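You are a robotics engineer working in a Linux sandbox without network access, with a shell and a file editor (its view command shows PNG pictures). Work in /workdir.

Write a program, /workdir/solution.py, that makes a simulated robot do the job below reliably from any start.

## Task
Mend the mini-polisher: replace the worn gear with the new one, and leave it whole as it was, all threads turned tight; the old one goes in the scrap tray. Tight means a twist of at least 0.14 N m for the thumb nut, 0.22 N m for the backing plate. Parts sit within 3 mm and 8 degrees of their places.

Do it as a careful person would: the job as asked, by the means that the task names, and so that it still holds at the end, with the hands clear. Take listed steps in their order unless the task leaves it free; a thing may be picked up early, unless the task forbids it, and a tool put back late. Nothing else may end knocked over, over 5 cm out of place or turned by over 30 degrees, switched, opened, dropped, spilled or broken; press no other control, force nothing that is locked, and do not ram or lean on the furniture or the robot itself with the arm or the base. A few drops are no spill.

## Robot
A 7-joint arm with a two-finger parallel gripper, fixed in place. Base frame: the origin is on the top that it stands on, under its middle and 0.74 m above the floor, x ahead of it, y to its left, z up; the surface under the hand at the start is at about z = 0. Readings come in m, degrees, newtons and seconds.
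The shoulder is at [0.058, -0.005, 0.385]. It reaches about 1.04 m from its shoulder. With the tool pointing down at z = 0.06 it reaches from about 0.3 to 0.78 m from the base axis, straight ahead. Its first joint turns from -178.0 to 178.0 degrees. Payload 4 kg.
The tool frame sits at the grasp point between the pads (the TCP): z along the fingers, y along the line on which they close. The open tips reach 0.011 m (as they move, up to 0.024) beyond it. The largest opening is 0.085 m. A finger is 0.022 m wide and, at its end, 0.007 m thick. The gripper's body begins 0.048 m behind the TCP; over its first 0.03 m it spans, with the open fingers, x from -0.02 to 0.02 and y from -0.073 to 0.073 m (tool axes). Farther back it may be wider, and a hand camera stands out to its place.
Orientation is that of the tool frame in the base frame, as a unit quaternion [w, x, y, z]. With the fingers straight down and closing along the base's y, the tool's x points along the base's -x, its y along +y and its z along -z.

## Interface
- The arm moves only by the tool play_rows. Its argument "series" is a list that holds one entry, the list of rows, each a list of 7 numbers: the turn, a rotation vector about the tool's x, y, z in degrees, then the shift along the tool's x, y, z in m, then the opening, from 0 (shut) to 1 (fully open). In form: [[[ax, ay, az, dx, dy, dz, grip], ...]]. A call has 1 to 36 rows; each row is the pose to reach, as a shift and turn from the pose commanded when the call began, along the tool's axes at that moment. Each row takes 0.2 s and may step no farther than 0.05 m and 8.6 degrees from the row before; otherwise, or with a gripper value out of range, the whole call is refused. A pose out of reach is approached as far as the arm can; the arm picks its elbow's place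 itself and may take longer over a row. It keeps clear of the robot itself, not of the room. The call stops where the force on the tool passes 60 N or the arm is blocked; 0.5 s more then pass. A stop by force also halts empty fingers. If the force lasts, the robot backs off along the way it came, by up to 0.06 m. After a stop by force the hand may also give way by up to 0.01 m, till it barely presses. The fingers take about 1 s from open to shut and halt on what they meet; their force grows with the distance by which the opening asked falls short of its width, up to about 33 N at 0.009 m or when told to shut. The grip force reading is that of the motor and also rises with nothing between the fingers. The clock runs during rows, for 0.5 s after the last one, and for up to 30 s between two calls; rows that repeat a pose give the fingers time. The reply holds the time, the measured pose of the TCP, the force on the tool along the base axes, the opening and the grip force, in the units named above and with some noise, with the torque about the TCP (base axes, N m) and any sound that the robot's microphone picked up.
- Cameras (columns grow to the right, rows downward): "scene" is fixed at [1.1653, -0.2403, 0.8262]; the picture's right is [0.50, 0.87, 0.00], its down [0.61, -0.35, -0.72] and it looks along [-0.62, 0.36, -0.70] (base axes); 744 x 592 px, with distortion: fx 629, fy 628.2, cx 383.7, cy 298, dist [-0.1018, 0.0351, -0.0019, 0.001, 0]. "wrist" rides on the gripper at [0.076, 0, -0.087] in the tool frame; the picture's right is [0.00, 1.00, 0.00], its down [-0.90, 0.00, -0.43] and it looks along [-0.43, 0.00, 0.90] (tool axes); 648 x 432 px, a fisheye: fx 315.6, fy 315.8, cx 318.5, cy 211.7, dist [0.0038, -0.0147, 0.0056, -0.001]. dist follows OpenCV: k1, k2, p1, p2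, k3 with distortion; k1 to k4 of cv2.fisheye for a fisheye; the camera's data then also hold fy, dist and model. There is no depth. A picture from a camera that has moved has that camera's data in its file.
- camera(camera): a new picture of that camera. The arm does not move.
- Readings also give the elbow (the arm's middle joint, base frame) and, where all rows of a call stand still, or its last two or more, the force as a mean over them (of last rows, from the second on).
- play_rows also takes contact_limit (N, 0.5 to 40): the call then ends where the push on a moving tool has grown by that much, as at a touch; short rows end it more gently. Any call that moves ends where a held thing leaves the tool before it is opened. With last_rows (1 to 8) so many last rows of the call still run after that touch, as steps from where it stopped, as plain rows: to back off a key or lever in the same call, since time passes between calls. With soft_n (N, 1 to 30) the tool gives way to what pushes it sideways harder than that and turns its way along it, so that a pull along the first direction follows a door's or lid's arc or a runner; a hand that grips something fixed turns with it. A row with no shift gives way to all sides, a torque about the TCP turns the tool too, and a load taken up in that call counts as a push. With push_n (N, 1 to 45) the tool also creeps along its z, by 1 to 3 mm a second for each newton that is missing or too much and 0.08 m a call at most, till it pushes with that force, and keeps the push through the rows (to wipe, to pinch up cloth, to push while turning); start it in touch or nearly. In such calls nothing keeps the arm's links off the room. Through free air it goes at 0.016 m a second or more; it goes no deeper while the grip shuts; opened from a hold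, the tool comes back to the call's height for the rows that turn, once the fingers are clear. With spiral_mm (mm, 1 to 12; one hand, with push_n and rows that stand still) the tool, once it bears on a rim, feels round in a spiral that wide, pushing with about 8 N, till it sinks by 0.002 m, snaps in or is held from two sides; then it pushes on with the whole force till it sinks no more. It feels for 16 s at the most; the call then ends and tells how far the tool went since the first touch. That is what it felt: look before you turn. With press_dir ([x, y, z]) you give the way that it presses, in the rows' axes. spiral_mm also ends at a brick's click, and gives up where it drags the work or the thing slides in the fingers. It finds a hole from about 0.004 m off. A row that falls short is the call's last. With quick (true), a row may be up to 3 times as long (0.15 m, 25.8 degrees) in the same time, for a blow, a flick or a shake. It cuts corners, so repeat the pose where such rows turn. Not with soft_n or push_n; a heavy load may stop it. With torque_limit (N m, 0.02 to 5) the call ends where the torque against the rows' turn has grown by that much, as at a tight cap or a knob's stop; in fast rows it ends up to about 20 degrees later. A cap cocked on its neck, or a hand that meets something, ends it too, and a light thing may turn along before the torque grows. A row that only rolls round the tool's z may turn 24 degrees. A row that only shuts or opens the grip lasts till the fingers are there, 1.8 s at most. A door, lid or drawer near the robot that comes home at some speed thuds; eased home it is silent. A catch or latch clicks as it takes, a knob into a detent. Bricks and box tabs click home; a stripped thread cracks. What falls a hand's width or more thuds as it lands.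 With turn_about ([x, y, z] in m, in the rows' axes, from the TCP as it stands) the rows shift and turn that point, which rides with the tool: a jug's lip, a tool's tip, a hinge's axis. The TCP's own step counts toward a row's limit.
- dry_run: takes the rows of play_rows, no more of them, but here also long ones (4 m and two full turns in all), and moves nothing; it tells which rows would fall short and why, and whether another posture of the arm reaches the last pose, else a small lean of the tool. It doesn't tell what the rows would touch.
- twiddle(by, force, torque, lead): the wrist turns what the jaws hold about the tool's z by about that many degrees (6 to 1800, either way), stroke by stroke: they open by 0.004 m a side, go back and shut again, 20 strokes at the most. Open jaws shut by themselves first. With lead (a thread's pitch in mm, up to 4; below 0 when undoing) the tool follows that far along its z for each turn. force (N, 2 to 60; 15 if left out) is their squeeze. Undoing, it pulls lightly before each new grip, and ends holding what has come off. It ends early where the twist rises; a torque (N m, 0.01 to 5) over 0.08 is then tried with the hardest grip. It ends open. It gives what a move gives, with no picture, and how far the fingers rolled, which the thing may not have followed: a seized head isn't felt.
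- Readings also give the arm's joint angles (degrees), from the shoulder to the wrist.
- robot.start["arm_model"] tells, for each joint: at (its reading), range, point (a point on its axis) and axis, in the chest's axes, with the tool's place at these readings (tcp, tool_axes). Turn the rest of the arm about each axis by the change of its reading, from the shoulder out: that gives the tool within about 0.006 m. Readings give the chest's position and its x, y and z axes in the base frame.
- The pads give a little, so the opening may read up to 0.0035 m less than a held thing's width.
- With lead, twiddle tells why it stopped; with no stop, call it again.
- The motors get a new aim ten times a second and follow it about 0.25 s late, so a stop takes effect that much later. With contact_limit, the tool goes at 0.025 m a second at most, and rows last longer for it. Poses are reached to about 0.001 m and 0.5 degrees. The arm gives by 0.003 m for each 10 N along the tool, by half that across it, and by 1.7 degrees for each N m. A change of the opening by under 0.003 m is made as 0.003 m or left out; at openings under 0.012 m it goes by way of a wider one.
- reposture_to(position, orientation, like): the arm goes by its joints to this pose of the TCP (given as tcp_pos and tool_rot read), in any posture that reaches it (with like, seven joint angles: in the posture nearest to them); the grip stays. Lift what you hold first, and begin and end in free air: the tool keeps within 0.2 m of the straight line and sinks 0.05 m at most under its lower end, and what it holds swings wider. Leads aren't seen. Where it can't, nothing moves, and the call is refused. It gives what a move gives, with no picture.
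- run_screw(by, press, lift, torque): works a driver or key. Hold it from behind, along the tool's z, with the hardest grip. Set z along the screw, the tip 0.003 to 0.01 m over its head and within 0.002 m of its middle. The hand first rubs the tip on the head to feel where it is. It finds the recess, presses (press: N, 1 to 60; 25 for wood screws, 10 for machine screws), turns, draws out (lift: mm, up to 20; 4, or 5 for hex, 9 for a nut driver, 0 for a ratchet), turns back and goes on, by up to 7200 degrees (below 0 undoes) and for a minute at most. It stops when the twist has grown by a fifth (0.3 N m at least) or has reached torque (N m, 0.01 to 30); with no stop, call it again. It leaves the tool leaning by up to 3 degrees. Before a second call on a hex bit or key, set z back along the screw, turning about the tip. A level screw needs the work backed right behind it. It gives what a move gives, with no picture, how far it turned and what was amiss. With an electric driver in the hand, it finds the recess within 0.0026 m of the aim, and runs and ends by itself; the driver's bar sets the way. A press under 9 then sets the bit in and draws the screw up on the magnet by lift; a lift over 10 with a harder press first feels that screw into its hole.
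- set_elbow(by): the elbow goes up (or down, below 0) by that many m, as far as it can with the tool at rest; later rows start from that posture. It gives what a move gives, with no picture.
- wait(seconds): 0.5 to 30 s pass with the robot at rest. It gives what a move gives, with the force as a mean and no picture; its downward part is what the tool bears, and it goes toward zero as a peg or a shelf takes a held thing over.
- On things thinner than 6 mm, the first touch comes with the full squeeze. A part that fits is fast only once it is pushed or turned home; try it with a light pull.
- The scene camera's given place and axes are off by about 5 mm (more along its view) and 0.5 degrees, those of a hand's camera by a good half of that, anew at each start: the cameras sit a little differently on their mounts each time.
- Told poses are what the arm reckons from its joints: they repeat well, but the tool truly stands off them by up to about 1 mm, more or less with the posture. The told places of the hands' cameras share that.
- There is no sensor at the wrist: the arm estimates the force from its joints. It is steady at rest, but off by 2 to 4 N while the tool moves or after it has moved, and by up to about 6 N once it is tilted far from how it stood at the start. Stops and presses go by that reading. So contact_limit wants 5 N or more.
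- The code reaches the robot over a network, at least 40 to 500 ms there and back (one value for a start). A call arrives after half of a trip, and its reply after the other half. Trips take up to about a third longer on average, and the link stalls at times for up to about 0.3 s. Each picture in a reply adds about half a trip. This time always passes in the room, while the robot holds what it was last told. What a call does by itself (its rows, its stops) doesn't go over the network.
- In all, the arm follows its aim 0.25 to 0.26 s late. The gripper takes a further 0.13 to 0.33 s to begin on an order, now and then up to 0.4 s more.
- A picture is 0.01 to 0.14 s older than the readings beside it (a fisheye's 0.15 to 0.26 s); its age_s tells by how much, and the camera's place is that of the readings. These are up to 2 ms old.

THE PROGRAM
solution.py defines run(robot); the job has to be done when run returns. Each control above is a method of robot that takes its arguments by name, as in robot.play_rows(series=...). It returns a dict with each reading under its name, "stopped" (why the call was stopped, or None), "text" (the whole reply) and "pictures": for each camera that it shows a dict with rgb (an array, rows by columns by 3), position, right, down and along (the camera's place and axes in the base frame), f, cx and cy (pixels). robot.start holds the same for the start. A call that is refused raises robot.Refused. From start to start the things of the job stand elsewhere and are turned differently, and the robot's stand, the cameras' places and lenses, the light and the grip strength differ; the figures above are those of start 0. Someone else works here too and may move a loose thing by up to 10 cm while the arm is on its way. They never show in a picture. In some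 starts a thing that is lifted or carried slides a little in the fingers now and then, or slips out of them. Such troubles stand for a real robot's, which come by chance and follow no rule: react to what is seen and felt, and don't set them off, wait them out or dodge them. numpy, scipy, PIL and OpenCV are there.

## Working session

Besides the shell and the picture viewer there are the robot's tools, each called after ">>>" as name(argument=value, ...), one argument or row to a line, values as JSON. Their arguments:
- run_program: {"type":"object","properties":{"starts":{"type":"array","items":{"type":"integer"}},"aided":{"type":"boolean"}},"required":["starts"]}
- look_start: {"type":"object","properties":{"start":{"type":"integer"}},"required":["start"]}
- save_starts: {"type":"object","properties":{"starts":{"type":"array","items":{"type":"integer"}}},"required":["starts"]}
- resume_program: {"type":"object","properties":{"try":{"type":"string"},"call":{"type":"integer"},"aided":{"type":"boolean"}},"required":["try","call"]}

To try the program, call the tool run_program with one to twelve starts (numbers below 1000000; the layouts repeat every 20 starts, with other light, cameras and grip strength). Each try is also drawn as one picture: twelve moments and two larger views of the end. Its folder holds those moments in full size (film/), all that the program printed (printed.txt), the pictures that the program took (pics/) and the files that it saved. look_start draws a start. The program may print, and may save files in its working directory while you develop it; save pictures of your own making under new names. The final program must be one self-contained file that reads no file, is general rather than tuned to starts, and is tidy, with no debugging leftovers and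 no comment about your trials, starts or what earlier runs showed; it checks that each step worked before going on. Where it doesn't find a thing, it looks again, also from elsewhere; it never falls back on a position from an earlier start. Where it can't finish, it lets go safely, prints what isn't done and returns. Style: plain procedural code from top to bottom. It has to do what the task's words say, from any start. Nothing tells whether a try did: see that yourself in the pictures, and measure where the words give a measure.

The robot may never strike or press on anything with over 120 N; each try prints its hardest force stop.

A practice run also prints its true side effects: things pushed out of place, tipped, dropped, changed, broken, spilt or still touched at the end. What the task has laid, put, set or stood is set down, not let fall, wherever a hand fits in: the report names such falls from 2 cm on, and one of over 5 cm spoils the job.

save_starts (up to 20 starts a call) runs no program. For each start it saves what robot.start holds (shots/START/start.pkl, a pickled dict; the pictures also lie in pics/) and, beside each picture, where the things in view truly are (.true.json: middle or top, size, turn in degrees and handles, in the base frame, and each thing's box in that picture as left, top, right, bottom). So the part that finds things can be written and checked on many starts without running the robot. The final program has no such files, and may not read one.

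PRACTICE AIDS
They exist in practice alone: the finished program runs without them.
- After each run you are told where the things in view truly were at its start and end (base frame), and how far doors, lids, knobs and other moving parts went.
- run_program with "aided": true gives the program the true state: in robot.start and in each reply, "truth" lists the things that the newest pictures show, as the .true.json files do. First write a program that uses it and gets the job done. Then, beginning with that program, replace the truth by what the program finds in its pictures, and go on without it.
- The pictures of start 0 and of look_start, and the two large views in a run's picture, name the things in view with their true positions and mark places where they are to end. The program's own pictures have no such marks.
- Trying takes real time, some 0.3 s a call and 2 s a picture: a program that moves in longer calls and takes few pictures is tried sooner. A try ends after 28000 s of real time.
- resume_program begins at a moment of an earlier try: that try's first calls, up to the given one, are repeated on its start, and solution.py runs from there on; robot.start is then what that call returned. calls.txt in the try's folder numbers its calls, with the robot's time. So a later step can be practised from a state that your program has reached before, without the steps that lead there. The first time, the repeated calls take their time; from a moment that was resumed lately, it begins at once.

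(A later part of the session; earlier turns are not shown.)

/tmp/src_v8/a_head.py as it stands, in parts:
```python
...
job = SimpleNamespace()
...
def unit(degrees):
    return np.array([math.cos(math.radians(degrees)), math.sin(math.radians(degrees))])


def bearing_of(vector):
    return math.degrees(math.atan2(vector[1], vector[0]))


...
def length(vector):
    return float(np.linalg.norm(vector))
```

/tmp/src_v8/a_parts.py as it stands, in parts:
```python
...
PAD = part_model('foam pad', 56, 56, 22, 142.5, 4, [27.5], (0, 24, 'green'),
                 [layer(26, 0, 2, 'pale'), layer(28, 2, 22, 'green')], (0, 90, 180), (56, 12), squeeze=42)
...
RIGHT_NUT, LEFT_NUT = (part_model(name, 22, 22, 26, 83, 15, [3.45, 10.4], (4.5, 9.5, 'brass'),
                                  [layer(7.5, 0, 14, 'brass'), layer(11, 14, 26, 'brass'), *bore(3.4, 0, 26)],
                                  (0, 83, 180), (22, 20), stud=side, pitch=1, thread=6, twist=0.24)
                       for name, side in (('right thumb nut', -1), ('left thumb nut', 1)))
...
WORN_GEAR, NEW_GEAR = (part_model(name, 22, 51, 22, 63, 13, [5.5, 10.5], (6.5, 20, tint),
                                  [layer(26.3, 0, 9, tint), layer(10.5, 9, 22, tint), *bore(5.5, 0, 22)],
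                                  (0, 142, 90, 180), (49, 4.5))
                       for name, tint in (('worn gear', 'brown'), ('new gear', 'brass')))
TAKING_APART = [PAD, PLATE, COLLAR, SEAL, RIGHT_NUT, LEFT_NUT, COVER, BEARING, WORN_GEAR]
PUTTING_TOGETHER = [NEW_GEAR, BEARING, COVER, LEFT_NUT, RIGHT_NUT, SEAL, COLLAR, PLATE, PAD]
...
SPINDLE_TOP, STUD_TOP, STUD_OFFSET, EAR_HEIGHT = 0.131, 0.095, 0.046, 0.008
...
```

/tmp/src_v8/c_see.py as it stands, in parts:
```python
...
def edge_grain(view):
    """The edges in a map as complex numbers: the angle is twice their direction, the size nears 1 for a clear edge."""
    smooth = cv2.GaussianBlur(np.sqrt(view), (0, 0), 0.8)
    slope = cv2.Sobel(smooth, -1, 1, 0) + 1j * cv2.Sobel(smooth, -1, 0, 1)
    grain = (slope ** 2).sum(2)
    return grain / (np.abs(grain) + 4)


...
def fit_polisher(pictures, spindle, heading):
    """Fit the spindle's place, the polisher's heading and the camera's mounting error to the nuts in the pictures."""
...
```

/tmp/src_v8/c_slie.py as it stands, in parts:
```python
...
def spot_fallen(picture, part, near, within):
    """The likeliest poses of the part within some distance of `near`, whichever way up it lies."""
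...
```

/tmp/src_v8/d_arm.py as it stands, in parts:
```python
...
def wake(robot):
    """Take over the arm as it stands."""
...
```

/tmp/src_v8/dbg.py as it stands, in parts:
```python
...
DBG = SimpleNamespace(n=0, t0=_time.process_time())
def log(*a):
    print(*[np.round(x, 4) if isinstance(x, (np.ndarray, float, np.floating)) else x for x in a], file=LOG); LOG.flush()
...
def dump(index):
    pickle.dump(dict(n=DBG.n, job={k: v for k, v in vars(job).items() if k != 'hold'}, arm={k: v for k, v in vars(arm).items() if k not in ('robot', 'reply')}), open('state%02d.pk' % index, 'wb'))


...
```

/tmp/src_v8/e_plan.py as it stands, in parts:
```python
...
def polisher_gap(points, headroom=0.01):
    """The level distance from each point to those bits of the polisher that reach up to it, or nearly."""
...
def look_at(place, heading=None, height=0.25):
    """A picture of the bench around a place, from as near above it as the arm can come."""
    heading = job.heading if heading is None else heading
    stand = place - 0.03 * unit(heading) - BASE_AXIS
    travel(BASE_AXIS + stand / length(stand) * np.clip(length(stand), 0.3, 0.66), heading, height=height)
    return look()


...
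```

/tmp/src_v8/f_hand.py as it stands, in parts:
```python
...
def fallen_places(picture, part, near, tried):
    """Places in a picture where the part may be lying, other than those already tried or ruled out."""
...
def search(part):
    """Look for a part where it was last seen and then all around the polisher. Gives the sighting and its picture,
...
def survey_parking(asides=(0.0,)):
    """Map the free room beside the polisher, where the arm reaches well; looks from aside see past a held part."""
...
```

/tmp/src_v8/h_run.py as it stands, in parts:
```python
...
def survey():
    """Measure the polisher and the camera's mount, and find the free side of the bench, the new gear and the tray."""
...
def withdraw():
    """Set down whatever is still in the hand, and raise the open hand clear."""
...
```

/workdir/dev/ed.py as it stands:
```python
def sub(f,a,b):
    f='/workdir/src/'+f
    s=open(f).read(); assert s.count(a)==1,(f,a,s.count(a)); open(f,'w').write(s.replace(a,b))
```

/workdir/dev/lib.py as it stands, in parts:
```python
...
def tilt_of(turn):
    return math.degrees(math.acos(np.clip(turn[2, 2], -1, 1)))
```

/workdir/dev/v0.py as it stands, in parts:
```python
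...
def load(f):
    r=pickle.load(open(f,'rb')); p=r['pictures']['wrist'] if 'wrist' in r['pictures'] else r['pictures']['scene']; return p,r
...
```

```bash
cd /workdir && ls runs/060_start509/pics | grep png | tr '\n' ' '; cat dev/lib.py; cat dev/mk2.py; cat src/dbg.py; cat dev/build.py; ls dev
```

```text
000_scene.png 000_wrist.png 005_wrist.png 008_wrist.png 013_wrist.png 018_wrist.png 023_wrist.png 029_wrist.png 033_wrist.png 037_wrist.png 039_scene.png 046_wrist.png 068_wrist.png 106_wrist.png 125_wrist.png 152_wrist.png 207_wrist.png 260_wrist.png 266_wrist.png 270_wrist.png 273_wrist.png 279_wrist.png 284_wrist.png 291_wrist.png 296_wrist.png 299_wrist.png 302_wrist.png 305_wrist.png 310_wrist.png 314_wrist.png 338_wrist.png 344_wrist.png 348_wrist.png 351_wrist.png 354_wrist.png 357_wrist.png 360_wrist.png 364_wrist.png 367_wrist.png 370_wrist.png 373_wrist.png 376_wrist.png 379_wrist.png 382_wrist.png 385_wrist.png 389_wrist.png import sys, pickle, time, glob; sys.path.insert(0,'/workdir/dev')
exec(''.join(open(n).read() for n in sorted(glob.glob('/workdir/src/[a-z]_*.py'))))
np.set_printoptions(precision=4,suppress=True,linewidth=170)
def log(*a): print(*[np.round(x, 4) if isinstance(x, (np.ndarray, float, np.floating)) else x for x in a])
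def truth(*a): pass
job.mount=np.zeros(6); job.places={}; job.hold=None
from pk import sheet
def L(f): return pickle.load(open(f,'rb'))
def use(f):
    d=L(f); job.mount=d['mount']; vars(job).update(d['job']); return d
def tilt_of(turn):
    return math.degrees(math.acos(np.clip(turn[2, 2], -1, 1)))


"""python3 dev/mk2.py body.py RUN:STATE:CALL ... : harness that picks its job state by the robot's clock"""
import sys,base64,subprocess
body=sys.argv[1]; table={}
for spec in sys.argv[2:]:
    run,idx,call=spec.split(':')
    t=float(open(f'/workdir/runs/{run}/calls.txt').read().split('\n')[int(call)-1].split()[1])
    table[t]=(int(idx),base64.b64encode(open(f'/workdir/runs/{run}/state{int(idx):02d}.pk','rb').read()).decode())
open('/tmp/harness.py','w').write(f'''
TABLE={table!r}
def restore(robot):
    import base64
    idx, blob = TABLE[min(TABLE, key=lambda t: abs(t - robot.start['clock']))]
    s = pickle.loads(base64.b64decode(blob))
    vars(job).update(s['job']); job.hold = None
    vars(arm).update(s['arm']); arm.robot, arm.reply = robot, robot.start
    arm.heading = outward(tcp()) + robot.start['joint angles'][6]; resync(); arm.samples = 5
    arm.opening = robot.start['grip_width']
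    return idx
'''+open(body).read())
subprocess.run(['python3','/workdir/dev/build.py','/tmp/harness.py'])
import pickle, time as _time
from PIL import Image
LOG = open('log.txt', 'a')
DBG = SimpleNamespace(n=0, t0=_time.process_time())
def log(*a):
    print(*[np.round(x, 4) if isinstance(x, (np.ndarray, float, np.floating)) else x for x in a], file=LOG); LOG.flush()
def show(r):
    import sys
    f = sys._getframe(2); names = []
    while f and len(names) < 3 and f.f_code.co_name != 'run':
        names.append(f.f_code.co_name); f = f.f_back
    DBG.n += 1
    R = axes_of(r['tool_rot'])
    log('#%d' % DBG.n, '<'.join(names), 't', r['clock'], 'p', r['tcp_pos'], 'a %.1f' % math.degrees(math.atan2(R[0,1], -R[1,1])), 'F', r.get('mean force', r['force']), 'Tz', r['wrist_torque'][2], 'w', r['grip_width'], 'gf', r['grip_force'], 'J', [round(r['joint angles'][i]) for i in (0, 2, 6)], (r['stopped'] or '')[:110])
    extra=[l for l in r['text'].split('\n') if not l.startswith(('clock','tcp_pos','tool_rot','force:','wrist_torque','grip_width','grip_force','joint angles','elbow','chest','joints allow','mean force','stopped in row'))]
    if extra: log('    |', ' / '.join(extra)[:400])
def keep(r, cam):
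    import sys
    DBG.n += 1
    name = '%04d_%s' % (DBG.n, sys._getframe(2).f_code.co_name)
    pickle.dump(dict(picture=r['pictures'][cam], truth=r.get('truth'), mount=job.mount.copy(), reply={k: v for k, v in arm.reply.items() if k not in ('pictures', 'truth')}, part=getattr(DBG, 'part', None), job={k: v for k, v in vars(job).items() if k in ('spindle', 'heading')}), open(name + '.pkl', 'wb'))
    DBG.truth = r.get('truth') or []
    log('#%d' % DBG.n, 'PIC', name, cam)
def truth(name):
    for t in getattr(DBG, 'truth', []):
        if name in t['name']: log('   T', t['name'], t.get('centre', t.get('top')), 'yaw', t['yaw'], 'tilt', t.get('tilt'), t.get('foot_top_z'))


def dump(index):
    pickle.dump(dict(n=DBG.n, job={k: v for k, v in vars(job).items() if k != 'hold'}, arm={k: v for k, v in vars(arm).items() if k not in ('robot', 'reply')}), open('state%02d.pk' % index, 'wb'))


def tilt_of(turn):
    return math.degrees(math.acos(np.clip(turn[2, 2], -1, 1)))


import sys, glob, re
final = len(sys.argv) > 1 and sys.argv[1] == 'final'
names = sorted(glob.glob('/workdir/src/[a-z]_*.py'))
text = ''
for n in names:
    text += open(n).read()
    if n.endswith('a_parts.py') and not final: text += open('/workdir/src/dbg.py').read()
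if final:
    text = ''.join(l for l in text.splitlines(True) if not l.rstrip().endswith('# DBG'))
    text = text.replace('Refused as refusal:', 'Refused:')
for extra in sys.argv[1:]:
    if extra.endswith('.py'): text += '\n\n' + open(extra).read()
compile(text, 'solution.py', 'exec')
open('/workdir/solution.py', 'w').write(text)
print(len(text.splitlines()), 'lines')
base.py
build.py
c1.py
cal0.npy
cal19.pkl
drop.py
e1.py
e2.py
e3.py
e4.py
ed.py
ev.py
f1.py
f2.py
f3.py
g.sh
lay.py
lib.py
m1.py
mk.py
mk2.py
mont.py
pk.py
r.sh
t.py
t1.py
t2.py
t3.py
t4.py
t5.py
t6.py
t7.py
t8.py
tidy.py
v0.py
```

```bash
cd /workdir && cat dev/pk.py; cat runs/060_start509/pics/338_wrist.json; ls runs/060_start509/pics | head -8; cat > dev/s1.py <<'E'
import cv2, numpy as np, sys
d='/workdir/runs/060_start509/pics/'
ims=[]
for n in sys.argv[1:]:
    im=cv2.imread(d+n+'_wrist.png'); cv2.putText(im,n,(5,20),0,0.7,(0,255,255),2); ims.append(im[:330,60:590])
while len(ims)%3: ims.append(ims[0]*0)
cv2.imwrite('/tmp/s1.png',np.vstack([np.hstack(ims[i:i+3]) for i in range(0,len(ims),3)]))
E
python3 dev/s1.py 260 266 270 273 279 284 291 296 310 338 344 348
```

```text
import sys, pickle, glob, numpy as np
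from PIL import Image, ImageDraw
def pmont(files, out, cols=3, crop=None, scale=1):
    ims=[]
    for f in files:
        im=Image.fromarray(pickle.load(open(f,'rb'))['picture']['rgb'])
        if crop: im=im.crop(crop)
        if scale!=1: im=im.resize((int(im.width*scale),int(im.height*scale)),Image.LANCZOS)
        ImageDraw.Draw(im).text((3,3),f[-34:],fill=(255,0,255)); ims.append(im)
    sheet(ims,out,cols)
def sheet(ims,out,cols):
    ims=[Image.fromarray(np.clip(i,0,255).astype(np.uint8)) if isinstance(i,np.ndarray) else i for i in ims]
    w=max(i.width for i in ims);h=max(i.height for i in ims); rows=(len(ims)+cols-1)//cols
    M=Image.new('RGB',(w*cols,h*rows))
    for k,i in enumerate(ims): M.paste(i,((k%cols)*w,(k//cols)*h))
    M.save(out)
if __name__=='__main__':
    import argparse
    ap=argparse.ArgumentParser(); ap.add_argument('out'); ap.add_argument('files',nargs='+'); ap.add_argument('-c',type=int,default=3); ap.add_argument('-s',type=float,default=1); ap.add_argument('--crop')
    a=ap.parse_args(); pmont(a.files,a.out,a.c,tuple(map(int,a.crop.split(','))) if a.crop else None,a.s)
{"position": [0.6915, -0.0302, 0.2885], "right": [-0.0057, -1.0, 0.0042], "down": [-0.9044, 0.0069, 0.4267], "along": [-0.4267, -0.0014, -0.9044], "f": 315.6, "cx": 318.5, "cy": 211.7, "fy": 315.8, "dist": [0.0038, -0.0147, 0.0056, -0.001], "model": "fisheye", "age_s": 0.246}000_scene.json
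000_scene.png
000_wrist.json
000_wrist.png
005_wrist.json
005_wrist.png
008_wrist.json
008_wrist.png
```

View /tmp/s1.png

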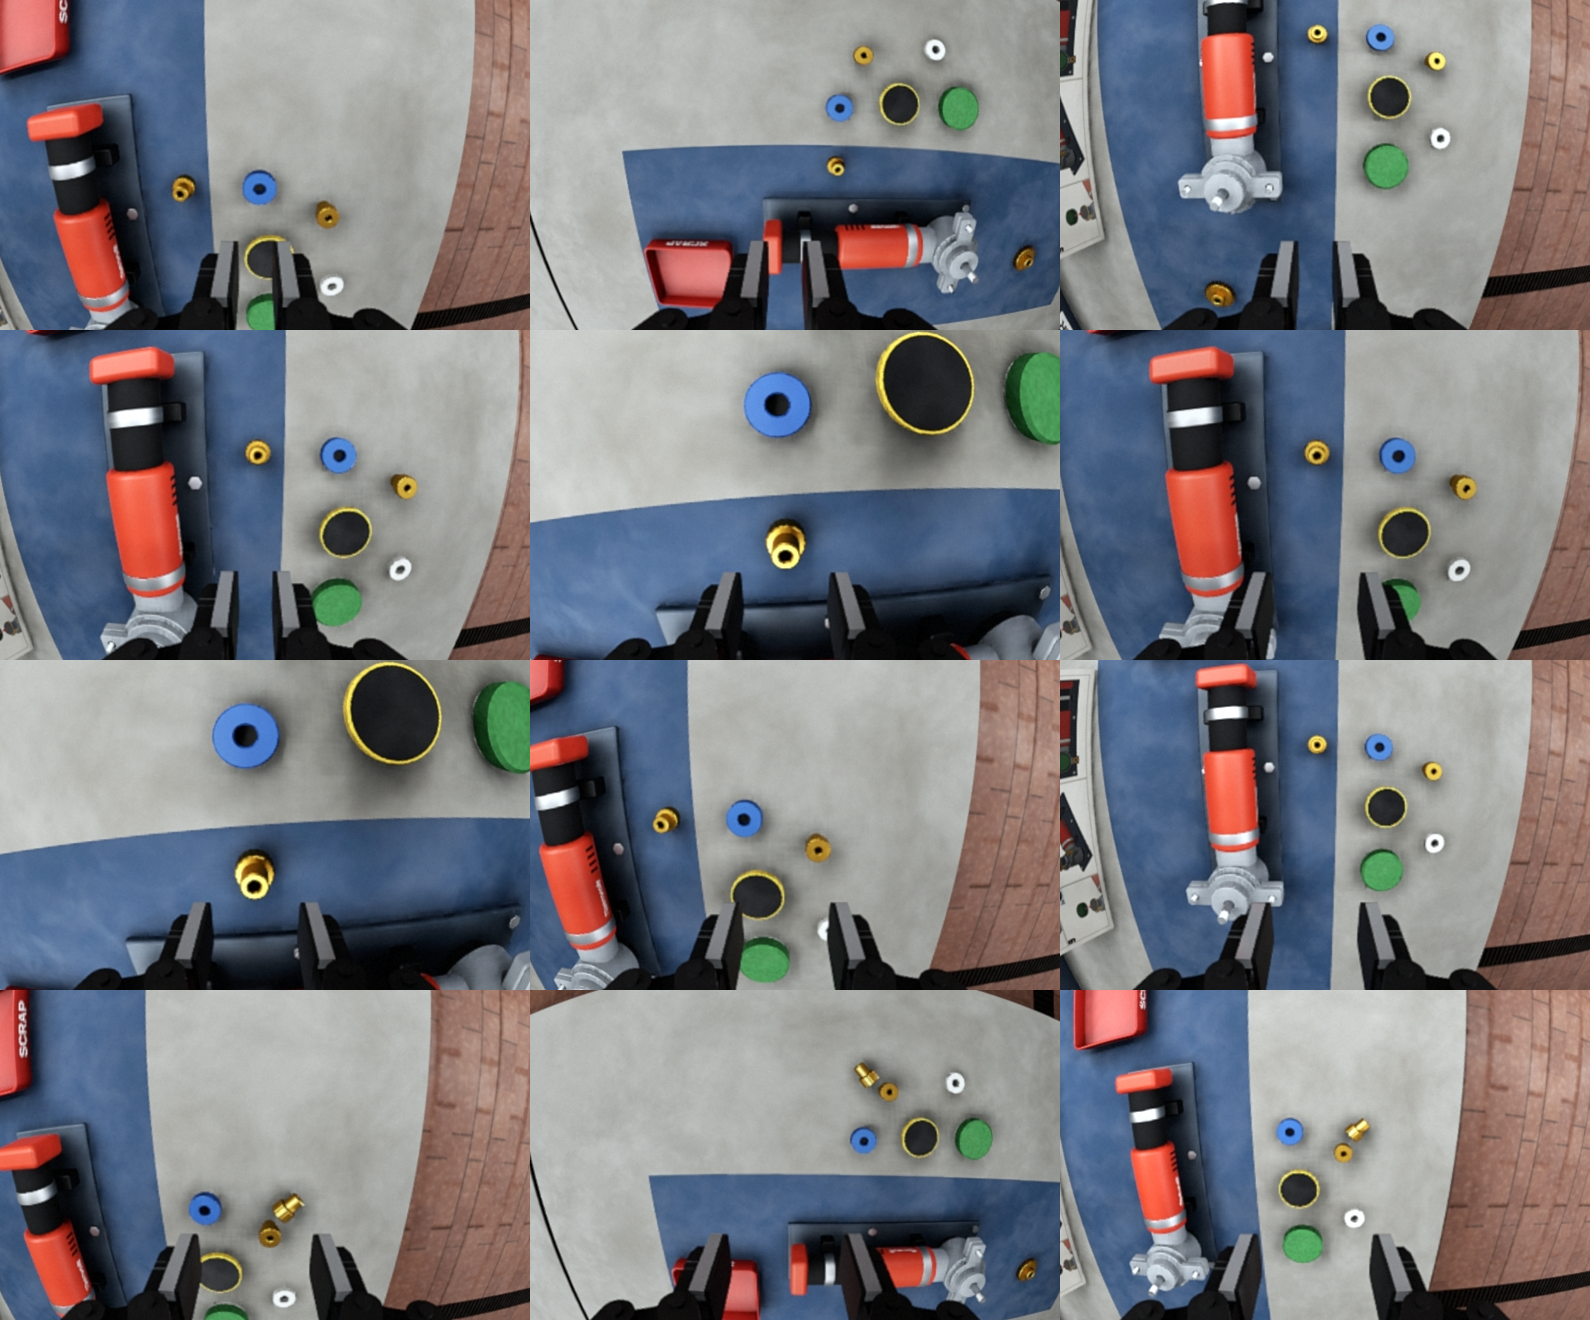

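```bash
cd /workdir && cat > dev/s2.py <<'E'
exec(open('/workdir/dev/lib.py').read())
import json
d='/workdir/runs/060_start509/pics/'
def P(n):
    p=json.load(open(d+n+'_wrist.json')); p['rgb']=cv2.imread(d+n+'_wrist.png')[...,::-1].copy(); return p
job.misses=[]
fit=fit_polisher([P(n) for n in ('008','013','018','023','029','033')], np.array([0.39,0.19]), 0.0)
print(fit, job.mount)
job.spindle, job.heading=fit; job.side=-1
job.places={'right thumb nut':np.array([0.527,-0.043]),'dust collar':np.array([0.55,0.022]),'foam pad':np.array([0.392,0.009]),'backing plate':np.array([0.479,0.011]),'grease seal':np.array([0.429,-0.063])}
for n in ('344','348','351','354','357','360','364','367','370'):
    p=P(n); 
    ax=np.array(p['down']); h=bearing_of(-ax)
    place=np.array(p['position'][:2])-0.046*unit(h)
    print(n, place, [(np.round(x.middle[:2],3).tolist(), round(x.score,2), round(tilt_of(x.turn))) for x in spot_fallen(p, LEFT_NUT, place, 0.2)[:4]], fallen_places(p, LEFT_NUT, place, []))
E
python3 dev/s2.py; grep -n "spot_fallen\|is_ruled_out" src/*.py
```

```text
calib 8 [ 0.3901  0.1892 -0.0824] [ 0.9071  0.9327  0.8213 -2.9185  4.8918 -0.3424] rms 0.1277
calib 8 [ 0.3901  0.1892 -0.0889] [ 0.9132  0.9326  0.7959 -2.9529  4.8443 -0.233 ] rms 0.1278
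(array([0.3901, 0.1892]), np.float64(-0.08888106454599523)) [ 0.0009  0.0009  0.0008 -0.003   0.0048 -0.0002]
fallen? left thumb nut [ 0.5258 -0.0437  0.0131] 0 0.8202
fallen? left thumb nut [ 0.5274 -0.0437  0.0131] 0 0.5726
344 [ 0.645  -0.0301] [([0.526, -0.044], 0.82, 0), ([0.527, -0.044], 0.57, 0), ([0.554, -0.07], 0.15, 180), ([0.491, 0.019], 0.04, 0)] []
fallen? left thumb nut [ 0.5251 -0.0448  0.0131] 0 0.7455
fallen? left thumb nut [ 0.5523 -0.0624  0.0108] 83 0.3604
fallen? left thumb nut [ 0.5507 -0.0624  0.0108] 83 0.3504
348 [ 0.5899 -0.0112] [([0.525, -0.045], 0.75, 0), ([0.552, -0.062], 0.36, 83), ([0.551, -0.062], 0.35, 83), ([0.55, -0.054], 0.13, 180)] [array([ 0.5523, -0.0624])]
fallen? left thumb nut [ 0.5248 -0.0438  0.0131] 0 0.8346
351 [ 0.4624 -0.0622] [([0.525, -0.044], 0.83, 0), ([0.53, -0.209], 0.03, 83), ([0.478, -0.004], 0.03, 180), ([0.367, -0.206], 0.03, 83)] []
fallen? left thumb nut [ 0.5249 -0.0429  0.0131] 0 0.8411
354 [ 0.5529 -0.1517] [([0.525, -0.043], 0.84, 0), ([0.525, -0.034], 0.24, 83), ([0.515, -0.037], 0.18, 83), ([0.515, -0.033], 0.14, 83)] []
357 [0.7404 0.0882] [([0.538, -0.034], 0.01, 0)] []
360 [ 0.3909 -0.0111] [([0.521, -0.046], 0.05, 180), ([0.513, -0.051], 0.04, 83), ([0.329, -0.207], 0.04, 83), ([0.437, -0.207], 0.03, 83)] []
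364 [0.6404 0.288 ] [([0.543, 0.469], 0.05, 83), ([0.683, 0.49], 0.02, 0), ([0.683, 0.49], 0.02, 83)] []
367 [0.3913 0.3394] [([0.189, 0.268], 0.15, 83), ([0.498, 0.527], 0.09, 83), ([0.458, 0.161], 0.04, 83), ([0.431, 0.461], 0.04, 0)] []
370 [ 0.3891 -0.0309] [([0.428, -0.063], 0.12, 0), ([0.52, -0.046], 0.04, 180), ([0.462, 0.011], 0.03, 180), ([0.495, -0.205], 0.02, 83)] []
src/c_slie.py:77:def spot_fallen(picture, part, near, within):
src/f_hand.py:48:def is_ruled_out(place, part):
src/f_hand.py:62:        if seen.score < 0.45 or is_ruled_out(seen.place, part):
src/f_hand.py:76:    for pose in spot_fallen(picture, part, near, 0.2):
src/f_hand.py:79:        if (pose.score > 0.28 and not is_ruled_out(place, part)
src/f_hand.py:91:        places += [pose.middle[:2] for pose in spot_fallen(again, part, place, 0.0) if pose.score > 0.25]
src/f_hand.py:238:            or any(pose.score > 0.28 for pose in spot_fallen(picture, part, job.tray, 0.0)))
```

```bash
cd /workdir && cat dev/ed.py && sed -n 1,100p src/c_slie.py && sed -n 44,125p src/f_hand.py && cat src/h_run.py | tail -25
```

```text
def sub(f,a,b):
    f='/workdir/src/'+f
    s=open(f).read(); assert s.count(a)==1,(f,a,s.count(a)); open(f,'w').write(s.replace(a,b))
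# ---------------------------------------------------------------- finding parts that have fallen over

FINE_CELL = 0.8 * MM
FALSE_COLOURS = np.random.default_rng(1).uniform(0, 255, (20, 3)).astype(np.float32)


def surface_points(part, turn):
    """Points on the rims of a turned part, measured from its middle."""
    return (np.vstack([one.rims.reshape(-1, 3) for one in part.layers]) - [0, 0, part.height / 2]) @ turn.T


def resting_turns(part):
    """The ways in which a part can lie on a level top."""
    turns = []
    for tilt in part.rests:
        directions = range(0, 360, 20) if tilt % 180 else range(0, 180, 8) if part is COVER else [0]
        turns += [Rotation.from_euler('ZY', [direction, tilt], degrees=True).as_matrix() for direction in directions]
    return turns


def tints_of(part):
    return sorted({one.tint for one in part.layers if one.tint})


def evidence(part, picture, near, within):
    """The edges and the part's colours in a map of the bench around a place."""
    margin = round((part.span / 2 + 0.014) / FINE_CELL)
    view, places = plan_view(picture, near, part.height / 2, within + margin * FINE_CELL, FINE_CELL)
    grain = edge_grain(view)
    return SimpleNamespace(eye=camera_pose(picture)[0], near=near, margin=margin,
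                           edges=np.dstack([grain.real, grain.imag]).astype(np.float32),
                           tints=np.dstack([colour(view, tint) for tint in tints_of(part)]).astype(np.float32),
                           places=places[margin:-margin, margin:-margin])


def draw_part(part, turn, middle, seen):
    """The numbers of the part's faces as they would show in a map; odd for the sides of layers, even for their ends."""
    faces = np.zeros((2 * seen.margin + 1,) * 2, np.uint8)
    eye_level = (seen.eye - middle) @ turn[:, 2] + part.height / 2
    for index, one in sorted(enumerate(part.layers), key=lambda entry: -abs(entry[1].middle - eye_level)):
        rays = middle + (one.rims - [0, 0, part.height / 2]) @ turn.T - seen.eye
        cast = seen.eye[:2] + rays[..., :2] * (part.height / 2 - seen.eye[2]) / rays[..., 2:]
        corners = np.round(((cast - middle[:2]) / FINE_CELL + seen.margin) * 16).astype(np.int32)
        cv2.fillConvexPoly(faces, cv2.convexHull(corners.reshape(-1, 2)), 2 * index + 1, shift=4)
        cv2.fillConvexPoly(faces, corners[int(eye_level > one.middle)], 2 * index + 2, shift=4)
    return faces


def match_pose(part, turn, lift, views):
    """Where the part, turned like that and raised off the bench by `lift`, fits the maps best, and how well.
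    It may be hidden in one map out of four."""
    height, scores = lift - surface_points(part, turn)[:, 2].min(), []
    face_tints = [None] + [one.tint for one in part.layers for _ in range(2)]
    palette = np.array([[tint == face for tint in tints_of(part)] for face in face_tints], np.float32)
    unlike_bench = [tint in ('brass', 'green', 'brown') for tint in tints_of(part)]
    for seen in views:
        faces = draw_part(part, turn, np.array([*seen.near, height]), seen)
        outline = cv2.morphologyEx(faces, cv2.MORPH_GRADIENT, np.ones((3, 3))) > 0
        around = (cv2.dilate(faces, np.ones((13, 13))) > 0) & (cv2.dilate(faces, np.ones((5, 5))) == 0)
        grain = edge_grain(FALSE_COLOURS[faces]) * outline
        grain -= grain[outline].mean() * outline  # so that one straight edge cannot pass for a long shape
        grain /= np.sum(np.abs(grain) ** 2)
        tints = palette[faces] / palette[faces].sum() - np.multiply.outer(around / around.sum(), unlike_bench)
        edge_fit = cv2.matchTemplate(seen.edges, np.dstack([grain.real, grain.imag]).astype(np.float32), cv2.TM_CCORR)
        tint_fit = cv2.matchTemplate(seen.tints, tints.astype(np.float32), cv2.TM_CCORR)
        scores.append(edge_fit * np.maximum(tint_fit, 0))
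    score = np.sort(scores, 0)[len(views) // 4:].mean(0)
    best = np.unravel_index(np.argmax(score), score.shape)
    return SimpleNamespace(turn=turn, lift=lift, middle=np.array([*views[0].places[best], height]),
                           score=float(score[best]))


def score_of(pose):
    return pose.score


def spot_fallen(picture, part, near, within):
    """The likeliest poses of the part within some distance of `near`, whichever way up it lies."""
    tile, turns, found = 0.04, resting_turns(part), []
    steps = np.arange(-round(within / tile / 2), round(within / tile / 2) + 1) * 2 * tile
    for middle in (near + [x, y] for x in steps for y in steps if math.hypot(x, y) < within + tile / 2):
        seen = evidence(part, picture, middle, tile + 2 * MM)
        if seen.tints.sum() * FINE_CELL ** 2 > part.waist[0] * part.height / 3:
            found.append(max((match_pose(part, turn, 0.0, [seen]) for turn in turns), key=score_of))
    return sorted(found, key=score_of, reverse=True)


def fit_pose(pictures, part, near):
    """The pose of the part at about that place that agrees best with pictures from several sides."""
    views = [evidence(part, picture, near, 0.014) for picture in pictures]
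    rough = [match_pose(part, turn, lift, views) for turn in resting_turns(part) for lift in (0.0, 0.008)]
    fitted = []
    for pose in sorted(rough, key=score_of)[-4:]:
        views = [evidence(part, picture, pose.middle[:2], 0.006) for picture in pictures]
        pose = match_pose(part, pose.turn, pose.lift, views)
        for angle in (12, 12, 8, 8, 4, 4, 2):
            swings = Rotation.from_rotvec(angle * np.vstack([np.eye(3), -np.eye(3)]), degrees=True).as_matrix()
            tries = [(pose.turn @ swing, pose.lift) for swing in swings]
            tries += [(pose.turn, max(0.0, pose.lift + sense * angle * MM / 4)) for sense in (-1, 1)]
            pose = max([pose] + [match_pose(part, turn, lift, views) for turn, lift in tries], key=score_of)
        ear = math.radians(wrap(ears - bearing_of(axes[:, 0]))) * STUD_OFFSET
    return np.array([*(found[0].place - foot[:2]) @ axes[:2, :2], ear])


def is_ruled_out(place, part):
    """Tells whether the polisher or another part is at that place, or this one has twice been missed there."""
    return (polisher_gap([*place, 0.03]) == 0 or sum(length(place - miss) < 0.01 for miss in job.misses) > 1
            or any(length(place - other) < 0.016 for name, other in job.places.items() if name != part.name))


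def spot_part(picture, part, near, within):
    """Where a picture shows the part upright on the bench, and not another one or a look-alike; None if it does not."""
    look_alikes = [other for other in ALL_PARTS if other.face != part.face and 2 * other.span > part.span]
    enough = 0.9 if part in (WORN_GEAR, NEW_GEAR) else 1.15  # a gear's hub hardly shows against its wheel
    found = find_upright(picture, part, near, within)
    truth(part.name[-6:])  # DBG
    log('spot', part.name, [(np.round(f.place, 4).tolist(), round(f.score, 2), round(f.agreed, 2)) for f in found])  # DBG
    for seen in found:
        if seen.score < 0.45 or is_ruled_out(seen.place, part):
            continue
        rivals = [rival.score + rival.agreed
                  for other in look_alikes for rival in find_upright(picture, other, seen.place, 0.01)]
        log('rivals', np.array(rivals))  # DBG
        seen.ears = find_ears(picture, seen.place, 0.0, job.ears) if part is COVER else 0.0
        if seen.score + seen.agreed > max([enough] + rivals) and seen.ears is not None:
            return seen
    return None


def fallen_places(picture, part, near, tried):
    """Places in a picture where the part may be lying, other than those already tried or ruled out."""
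    places = []
    for pose in spot_fallen(picture, part, near, 0.2):
        place = pose.middle[:2]
        log('fallen?', part.name, pose.middle, round(tilt_of(pose.turn)), pose.score) if pose.score > 0.25 else 0  # DBG
        if (pose.score > 0.28 and not is_ruled_out(place, part)
                and all(length(place - other) > 0.018 for other in tried + places)):
            places.append(place)
    return places[:3]


def shows_again(part, place, picture):
    """Tells whether the part shows at that place from another side too; what is not down on the bench does not."""
    stands = [place + 0.09 * unit(job.heading + turn * job.side) for turn in (0, 90, 180)]
    for stand in sorted(stands, key=lambda stand: -length(stand - picture['position'][:2]))[:2]:
        again = look_at(stand, height=0.3)
        places = [seen.place for seen in find_upright(again, part, place, 0.01) if seen.score > 0.45]
        places += [pose.middle[:2] for pose in spot_fallen(again, part, place, 0.0) if pose.score > 0.25]
        log('again', place, [round(1000 * length(other - place)) for other in places])  # DBG
        if any(length(other - place) < 0.01 for other in places):
            return True
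    return False


def search(part):
    """Look for a part where it was last seen and then all around the polisher. Gives the sighting and its picture,
    or nothing if the part had fallen and has been moved, so that it must be looked for anew."""
    around = [on_polisher(along, across * job.side) for along, across in
              ((0, 0.2), (-0.15, 0), (0, -0.15), (0.2, 0.2), (-0.2, 0.2), (0.25, -0.1), (-0.2, -0.15), (0.35, 0.1))]
    last = job.places.get(part.name, job.spindle)
    around.sort(key=lambda place: length(place - last))
    tried = []
    for index, place in enumerate([last, last] + around):
        picture = wide = look_at(place, job.heading + 90 * job.side * (index == 1), 0.3 if index else 0.2)
        seen = spot_part(wide, part, place, 0.22 if index else 0.13)
        if seen and length(seen.place - last) > 0.01 and not shows_again(part, seen.place, wide):
            seen = None
        for lying in fallen_places(wide, part, place, tried) if index and not seen else []:
            if shows_again(part, lying, wide):
                picture = look_at(lying, height=0.2)
                seen = spot_part(picture, part, lying, 0.03)
                if seen:
                    break
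                if stand_up(part, lying):
                    return None
                tried.append(lying)
        if seen:
            job.places[part.name] = seen.place
            return seen, picture
    if not dislodge(part):
        raise Trouble(f'the {part.name} is nowhere to be seen')
    return None
            descend(0.02, step=4 * MM)
            let_go()
    if arm.opening < 0.01:
        jaws(arm.reply['grip_width'] + 10 * MM)
    move([*arm.place[:2], max(arm.place[2], 0.28)])


def run(robot):
    job.mount, job.hold, job.stack_top = np.zeros(6), None, PAD.seat + PAD.height
    job.places, job.misses = {}, []
    steps = [('find the polisher, the new gear and the scrap tray', survey, ())]
    steps += [(f'take off the {part.name}', remove, (part,)) for part in TAKING_APART]
    steps += [(f'fit the {part.name}', install, (part,)) for part in PUTTING_TOGETHER]
    wake(robot)
    for index, (_, step, arguments) in enumerate(steps):
        try:
            log('=====', steps[index][0]); DBG.part = arguments[0].name if arguments else None; dump(index)  # DBG
            step(*arguments)
        except (Trouble, robot.Refused) as trouble:
            print(f'Stopped: {trouble}. Not done:', '; '.join(words for words, _, _ in steps[index:]))
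            break
    else:
        print('The new gear is in, the polisher is whole and tight, and the worn gear is in the scrap tray.')
    withdraw()
    look('scene'); truth('')  # DBG
```

```bash
cd /workdir && cat > /tmp/e.py <<'E'
import sys; sys.path.insert(0,'/workdir/dev')
from ed import sub
sub('c_slie.py','''def evidence(part, picture, near, within):
    """The edges and the part's colours in a map of the bench around a place."""
''','''def is_vacant(places, part):
    """Tells for each place whether none of the other parts is known to be there."""
    others = np.reshape([place for name, place in job.places.items() if name != part.name], (-1, 2))
    return (np.linalg.norm(places[..., None, :] - others, axis=-1) > 0.016).all(-1)


def evidence(part, picture, near, within):
    """The edges and the part's colours in a map of the bench around a place, and where its middle may be."""
''')
sub('c_slie.py','''    grain = edge_grain(view)
    return SimpleNamespace(eye''','''    grain, places = edge_grain(view), places[margin:-margin, margin:-margin]
    return SimpleNamespace(eye''')
sub('c_slie.py','''places=places[margin:-margin, margin:-margin])''','''places=places, vacant=is_vacant(places, part))''')
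sub('c_slie.py','''[len(views) // 4:].mean(0)''','''[len(views) // 4:].mean(0) * views[0].vacant''')
sub('f_hand.py','''    return (polisher_gap([*place, 0.03]) == 0 or sum(length(place - miss) < 0.01 for miss in job.misses) > 1
            or any(length(place - other) < 0.016 for name, other in job.places.items() if name != part.name))''','''    return (polisher_gap([*place, 0.03]) == 0 or not is_vacant(place, part)
            or sum(length(place - miss) < 0.01 for miss in job.misses) > 1)''')
E
python3 /tmp/e.py; python3 dev/s2.py | grep -v '^fallen'
```

```text
calib 8 [ 0.3901  0.1892 -0.0824] [ 0.9071  0.9327  0.8213 -2.9185  4.8918 -0.3424] rms 0.1277
calib 8 [ 0.3901  0.1892 -0.0889] [ 0.9132  0.9326  0.7959 -2.9529  4.8443 -0.233 ] rms 0.1278
(array([0.3901, 0.1892]), np.float64(-0.08888106454599523)) [ 0.0009  0.0009  0.0008 -0.003   0.0048 -0.0002]
344 [ 0.645  -0.0301] [([0.554, -0.062], 0.43, 83), ([0.554, -0.07], 0.15, 180), ([0.511, -0.043], 0.08, 83), ([0.495, 0.015], 0.03, 0)] [array([ 0.5538, -0.0621])]
348 [ 0.5899 -0.0112] [([0.552, -0.062], 0.36, 83), ([0.551, -0.062], 0.35, 83), ([0.55, -0.054], 0.13, 180), ([0.549, -0.054], 0.09, 83)] [array([ 0.5523, -0.0624])]
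351 [ 0.4624 -0.0622] [([0.553, -0.062], 0.4, 83), ([0.53, -0.209], 0.03, 83), ([0.367, -0.206], 0.03, 83), ([0.473, -0.004], 0.03, 180)] [array([ 0.5528, -0.0622])]
354 [ 0.5529 -0.1517] [([0.554, -0.062], 0.44, 83), ([0.515, -0.033], 0.12, 83), ([0.522, -0.028], 0.11, 83), ([0.515, -0.033], 0.08, 83)] [array([ 0.5537, -0.0621])]
357 [0.7404 0.0882] [([0.538, -0.031], 0.0, 83)] []
360 [ 0.3909 -0.0111] [([0.513, -0.051], 0.04, 83), ([0.513, -0.051], 0.04, 83), ([0.329, -0.207], 0.04, 83), ([0.437, -0.207], 0.03, 83)] []
364 [0.6404 0.288 ] [([0.543, 0.469], 0.05, 83), ([0.683, 0.49], 0.02, 0), ([0.683, 0.49], 0.02, 83)] []
367 [0.3913 0.3394] [([0.189, 0.268], 0.15, 83), ([0.498, 0.527], 0.09, 83), ([0.458, 0.161], 0.04, 83), ([0.431, 0.461], 0.04, 0)] []
370 [ 0.3891 -0.0309] [([0.508, -0.042], 0.04, 83), ([0.462, 0.011], 0.03, 180), ([0.512, -0.052], 0.03, 83), ([0.495, -0.205], 0.02, 83)] []
```

```bash
cd /workdir && cat > /tmp/h509.py <<'E'
def run(robot):
    job.mount, job.hold, job.stack_top = np.array([0.000913,0.000933,0.000796,-0.002953,0.004844,-0.000233]), None, SPINDLE_TOP
    job.spindle, job.heading, job.side = np.array([0.3901,0.1892]), -0.089, -1
    job.ears = job.heading - 90; job.tray = np.array([0.755,0.26]); job.misses = []
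    job.places={'right thumb nut':np.array([0.527,-0.043]),'dust collar':np.array([0.55,0.022]),'foam pad':np.array([0.392,0.009]),'backing plate':np.array([0.479,0.011]),'grease seal':np.array([0.429,-0.063]),'new gear':np.array([0.176,0.254]),'left thumb nut':np.array([0.645,-0.03])}
    wake(robot)
    survey_parking()
    steps = [('pick', pick_up, (LEFT_NUT,)), ('park', park, ())]
    steps += [(f'take off the {part.name}', remove, (part,)) for part in TAKING_APART[6:]]
    steps += [(f'fit the {part.name}', install, (part,)) for part in PUTTING_TOGETHER]
    for index, (_, step, arguments) in enumerate(steps):
        try:
            log('=====', steps[index][0]); DBG.part = arguments[0].name if arguments else None; dump(index)
            step(*arguments)
        except (Trouble, robot.Refused) as trouble:
            print(f'Stopped: {trouble}.')
            break
    withdraw()
E
python3 dev/build.py /tmp/h509.py
```

```text
1685 lines
```

>>> resume_program(
  try="runs/060_start509",
  call=291,
)

```text
start 509: the program ran to its end; ended at 1632 s after 548 calls; force stops 0; side effects: none; picture: runs/061_start509/film.png
truly, at the start (base frame, m): new gear middle [0.176, 0.254, 0.011], turned 81.0 degrees; gear cover middle [0.39, 0.19, 0.087], turned 0.0 degrees; grease seal middle [0.39, 0.19, 0.103], turned 0.0 degrees; dust collar middle [0.39, 0.19, 0.113], turned 0.0 degrees; foam pad middle [0.39, 0.19, 0.154], turned 0.0 degrees; thumb nut middle [0.39, 0.144, 0.096], turned 0.0 degrees; thumb nut middle [0.39, 0.236, 0.096], turned 0.0 degrees; backing plate middle [0.39, 0.19, 0.13], turned 0.0 degrees; scrap tray top [0.755, 0.26, 0.004], turned 0.0 degrees; leaflet middle [0.496, 0.522, 0.133], turned -7.0 degrees
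truly, at the end (base frame, m): gear cover middle [0.39, 0.191, 0.087], turned 0.0 degrees; dust collar middle [0.39, 0.19, 0.113], turned 8.0 degrees; foam pad middle [0.389, 0.19, 0.153], turned -13.0 degrees; thumb nut middle [0.39, 0.144, 0.096], turned -73.0 degrees; thumb nut middle [0.39, 0.236, 0.096], turned -78.0 degrees; backing plate middle [0.39, 0.19, 0.13], turned 140.0 degrees; worn gear middle [0.74, 0.256, 0.015], turned 21.0 degrees; scrap tray top [0.755, 0.26, 0.004], turned 0.0 degrees; leaflet middle [0.496, 0.522, 0.133], turned -7.0 degrees
```

```bash
cd /workdir && grep -v '^#\|^    |\|^rivals' runs/061_start509/log.txt | cut -c1-200 | head -60; grep -n '=====' runs/061_start509/log.txt; awk '/===== fit the grease/,/===== fit the dust/' runs/061_start509/log.txt | grep -v '^    |' | tail -12 | cut -c1-170
```

```text
===== pick
spot left thumb nut [([0.5268, -0.0435], 0.86, 0.78), ([0.5558, -0.0557], 0.38, 0.24)]
spot left thumb nut [([0.5275, -0.0433], 0.86, 0.69), ([0.5537, -0.0568], 0.37, 0.4)]
fallen? left thumb nut [ 0.5546 -0.062   0.0108] 83 0.4887
again [ 0.5546 -0.062 ] [2]
spot left thumb nut [([0.553, -0.0569], 0.37, 0.45)]
POSE left thumb nut [ 0.553  -0.0628  0.011 ] tilt 89 dir 132 lift 0.0 score 0.6301
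dry [ 5.456000e-01 -5.440000e-02  2.820000e-02  1.316211e+02 -1.500000e+01] every row is in reach
RIGHT pose [0.546, -0.054, 0.028, 131.621, -15.0] cost [np.float64(6.3)]
HERE 11.3 there 5.6
dry [ 6.45300e-01 -2.90000e-02  2.91000e-02  8.85252e+01  6.00000e+01] every row is in reach
RIGHT pose [0.645, -0.029, 0.029, 88.525, 60.0] cost [np.float64(5.6)]
RIGHT released at tilt 14.3392 [ 0.6465 -0.0161]
[-3.2, 14.8, -0.3, 81.1, 0.1, 84.1, 0.4]
spot left thumb nut [([0.6461, -0.0197], 0.96, 0.86), ([0.5266, -0.0437], 0.86, 0.65)]
dry [ 6.46100e-01 -1.97000e-02  3.91000e-02  5.80736e+01  0.00000e+00] every row is in reach
plan left thumb nut 58.0736 0 0.7487
spot left thumb nut [([0.6465, -0.0193], 0.92, 0.82)]
===== park
park left thumb nut [0.6117 0.0249] 0.031
===== take off the gear cover
SLIPPED gear cover
feel gear cover -0.3597
park gear cover [ 0.3677 -0.1211] 0.0314
===== take off the ball bearing
park ball bearing [ 0.5857 -0.0351] 0.0301
===== take off the worn gear
tray [0.7486 0.2582] [0.755 0.26 ] 4
in tray [([0.7401, 0.2547], 0.92, 0.93)]
===== fit the new gear
spot new gear [([0.1767, 0.2529], 0.8, 0.76)]
dry [ 0.1767  0.2529  0.0371 -0.089   0.    ] every row is in reach
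plan new gear -0.089 0 3.0
spot new gear [([0.1772, 0.253], 0.74, 0.83)]
in hand new gear hold [ 0.1704  0.     36.7   ] [([-0.14, -0.09], 0.74, 0.62)]
SLIPPED new gear
spot new gear [([0.2575, 0.2286], 0.8, 0.67)]
again [0.2575 0.2286] [1, 3]
dry [ 0.2575  0.2286  0.0371 29.911   0.    ] every row is in reach
plan new gear 29.911 0 2.9833
spot new gear [([0.2574, 0.2287], 0.68, 0.89)]
in hand new gear hold [ 0.091  0.    37.3  ] [([0.25, 0.11], 0.66, 0.62)]
in hand new gear hold [ 0.091  0.    37.3  ] [([0.28, 0.0], 0.7, 0.6)]
lowered new gear 0 -0.1
feel new gear -0.3597
foot new gear -0.3597
===== fit the ball bearing
spot ball bearing [([0.5861, -0.0356], 0.91, 0.9), ([0.5491, 0.0213], 0.66, 0.32)]
dry [ 0.5861 -0.0356  0.0248 14.911   0.    ] every row is in reach
plan ball bearing 14.911 0 1.0494
spot ball bearing [([0.5868, -0.0356], 0.93, 0.69)]
in hand ball bearing hold [ 0.4459 -0.     25.2   ] [([0.37, 0.35], 0.86, 0.67)]
in hand ball bearing hold [ 0.4459 -0.     25.2   ] [([0.53, 0.05], 0.81, 0.69)]
lowered ball bearing 0 0.1
feel ball bearing -0.0597
foot ball bearing -0.1597
===== fit the gear cover
spot gear cover [([0.368, -0.12], 0.94, 0.92), ([0.4272, -0.0667], 0.61, 0.1), ([0.3326, -0.1003], 0.31, 0.11)]
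dry [  0.368   -0.12     0.0343 -30.3152   0.    ] every row is in reach
plan gear cover -30.3152 0 2.5256
4:===== pick
77:===== park
89:===== take off the gear cover
119:===== take off the ball bearing
147:===== take off the worn gear
164:===== fit the new gear
224:===== fit the ball bearing
273:===== fit the gear cover
310:===== fit the left thumb nut
401:===== fit the right thumb nut
483:===== fit the grease seal
528:===== fit the dust collar
561:===== fit the backing plate
619:===== fit the foam pad
#439 jaws<put_on<install t 1437.5 p [0.3912, 0.1897, 0.1233] a -0.0 F [0.78, -0.43, 1.54] Tz 0.23 w 0.0373 gf 0.0 J [32, 3, -26] 
#440 move<travel<feel_on_post t 1438.7 p [0.3912, 0.1894, 0.1691] a -0.0 F [1.3, 0.7, 1.4] Tz 0.18 w 0.0373 gf 0.1 J [32, 3, -27] 
#441 move<travel<feel_on_post t 1440.2 p [0.3901, 0.1891, 0.169] a -0.0 F [0.8, 0.7, 1.6] Tz 0.18 w 0.014 gf 0.0 J [32, 3, -27] 
#442 move<feel_on_post<install t 1441.6 p [0.3901, 0.1891, 0.169] a -0.0 F [0.86, 0.67, 1.63] Tz 0.17 w 0.014 gf 0.0 J [32, 3, -27] 
#443 move<descend<feel_on_post t 1444.8 p [0.3903, 0.1894, 0.131] a 0.0 F [0.7, -1.7, 1.8] Tz 0.23 w 0.014 gf 0.1 J [32, 3, -26] stopped in row 11: the force on the tool 
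feel grease seal -0.3597
#444 move<shove<press_home t 1446.2 p [0.3903, 0.1895, 0.131] a 0.0 F [0.45, -2.48, 12.25] Tz 0.22 w 0.0145 gf 0.0 J [32, 3, -26] 
#445 move<shove<press_home t 1447.6 p [0.3902, 0.1893, 0.1309] a 0.0 F [0.92, -1.69, 22.63] Tz 0.22 w 0.0145 gf 0.3 J [32, 3, -26] 
#446 move<shove<press_home t 1449.0 p [0.3902, 0.1893, 0.1309] a 0.0 F [0.71, -2.14, 33.41] Tz 0.21 w 0.0145 gf 1.4 J [32, 3, -26] 
#447 move<press_home<install t 1450.0 p [0.3901, 0.1892, 0.131] a 0.0 F [0.6, -1.1, 2.2] Tz 0.22 w 0.014 gf 0.2 J [32, 3, -26] 
foot grease seal -0.3597
===== fit the dust collar
```

```bash
cd /workdir && for d in runs/060_start50*; do echo $d $(grep -c dry_run $d/calls.txt) $(grep -c reposture $d/calls.txt) $(grep -c camera $d/calls.txt); done
```

```text
runs/060_start500 9 0 55
runs/060_start501 11 0 64
runs/060_start502 11 0 60
runs/060_start503 10 0 59
runs/060_start504 9 0 55
runs/060_start505 12 1 68
runs/060_start506 10 0 59
runs/060_start507 9 0 56
runs/060_start508 9 0 56
runs/060_start509 4 1 44
```

```bash
cd /workdir && cat > /tmp/e.py <<'E'
import sys; sys.path.insert(0,'/workdir/dev')
from ed import sub
sub('f_hand.py','''    tried = []
    for index, place in enumerate([last, last] + around):
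        picture = wide = look_at(place, job.heading + 90 * job.side * (index == 1), 0.3 if index else 0.2)
''','''    views = [(last, 0), (last, 90)] + [(place, 0) for place in around + [last]] + [(place, 90) for place in around]
    tried = []
    for index, (place, turn) in enumerate(views):
        picture = wide = look_at(place, job.heading + turn * job.side, 0.3 if index else 0.2)
''')
E
python3 /tmp/e.py; cat > /tmp/hs.py <<'E'
def run(robot):
    job.mount, job.hold, job.stack_top = np.zeros(6), None, PAD.seat + PAD.height
    job.places, job.misses = {}, []
    wake(robot)
    survey()
    try:
        print(search(WORN_GEAR))
    except Trouble as trouble:
        print(trouble)
    withdraw()
E
python3 dev/build.py /tmp/hs.py
```

```text
1678 lines
```

>>> resume_program(
  try="runs/060_start505",
  call=1,
)

```text
start 505: the program ran to its end; ended at 247 s after 130 calls; force stops 0; side effects: none; picture: runs/062_start505/film.png
truly, at the start (base frame, m): new gear middle [0.076, -0.263, 0.011], turned -5.0 degrees; gear cover middle [0.19, -0.49, 0.087], turned -90.0 degrees; grease seal middle [0.19, -0.49, 0.103], turned -90.0 degrees; dust collar middle [0.19, -0.49, 0.113], turned -90.0 degrees; foam pad middle [0.19, -0.49, 0.154], turned -90.0 degrees; thumb nut middle [0.144, -0.49, 0.096], turned -90.0 degrees; thumb nut middle [0.236, -0.49, 0.096], turned -90.0 degrees; backing plate middle [0.19, -0.49, 0.13], turned -90.0 degrees; scrap tray top [0.26, -0.855, 0.004], turned -90.0 degrees; leaflet middle [0.454, -0.415, 0.133], turned -96.0 degrees
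truly, at the end (base frame, m): new gear middle [0.076, -0.263, 0.011], turned -5.0 degrees; gear cover middle [0.19, -0.49, 0.087], turned -90.0 degrees; grease seal middle [0.19, -0.49, 0.103], turned -90.0 degrees; dust collar middle [0.19, -0.49, 0.113], turned -90.0 degrees; foam pad middle [0.19, -0.49, 0.154], turned -90.0 degrees; thumb nut middle [0.144, -0.49, 0.096], turned -90.0 degrees; thumb nut middle [0.236, -0.49, 0.096], turned -90.0 degrees; backing plate middle [0.19, -0.49, 0.13], turned -90.0 degrees; scrap tray top [0.26, -0.855, 0.004], turned -90.0 degrees; leaflet middle [0.454, -0.415, 0.133], turned -96.0 degrees
the worn gear is nowhere to be seen
```

>>> resume_program(
  try="runs/060_start507",
  call=1,
)

```text
start 507: the program ran to its end; ended at 176 s after 121 calls; force stops 0; side effects: none; picture: runs/063_start507/film.png
truly, at the start (base frame, m): new gear middle [0.398, 0.061, 0.011], turned 160.0 degrees; gear cover middle [0.39, 0.19, 0.087], turned 0.0 degrees; grease seal middle [0.39, 0.19, 0.103], turned 0.0 degrees; dust collar middle [0.39, 0.19, 0.113], turned 0.0 degrees; foam pad middle [0.39, 0.19, 0.154], turned 0.0 degrees; thumb nut middle [0.39, 0.144, 0.096], turned 0.0 degrees; thumb nut middle [0.39, 0.236, 0.096], turned 0.0 degrees; backing plate middle [0.39, 0.19, 0.13], turned 0.0 degrees; scrap tray top [0.755, 0.26, 0.004], turned 0.0 degrees
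truly, at the end (base frame, m): new gear middle [0.398, 0.061, 0.011], turned 160.0 degrees; gear cover middle [0.39, 0.19, 0.087], turned 0.0 degrees; grease seal middle [0.39, 0.19, 0.103], turned 0.0 degrees; dust collar middle [0.39, 0.19, 0.113], turned 0.0 degrees; foam pad middle [0.39, 0.19, 0.154], turned 0.0 degrees; thumb nut middle [0.39, 0.144, 0.096], turned 0.0 degrees; thumb nut middle [0.39, 0.236, 0.096], turned 0.0 degrees; backing plate middle [0.39, 0.19, 0.13], turned 0.0 degrees; scrap tray top [0.755, 0.26, 0.004], turned 0.0 degrees; leaflet middle [0.444, 0.437, 0.133], turned 20.0 degrees
the worn gear is nowhere to be seen
```

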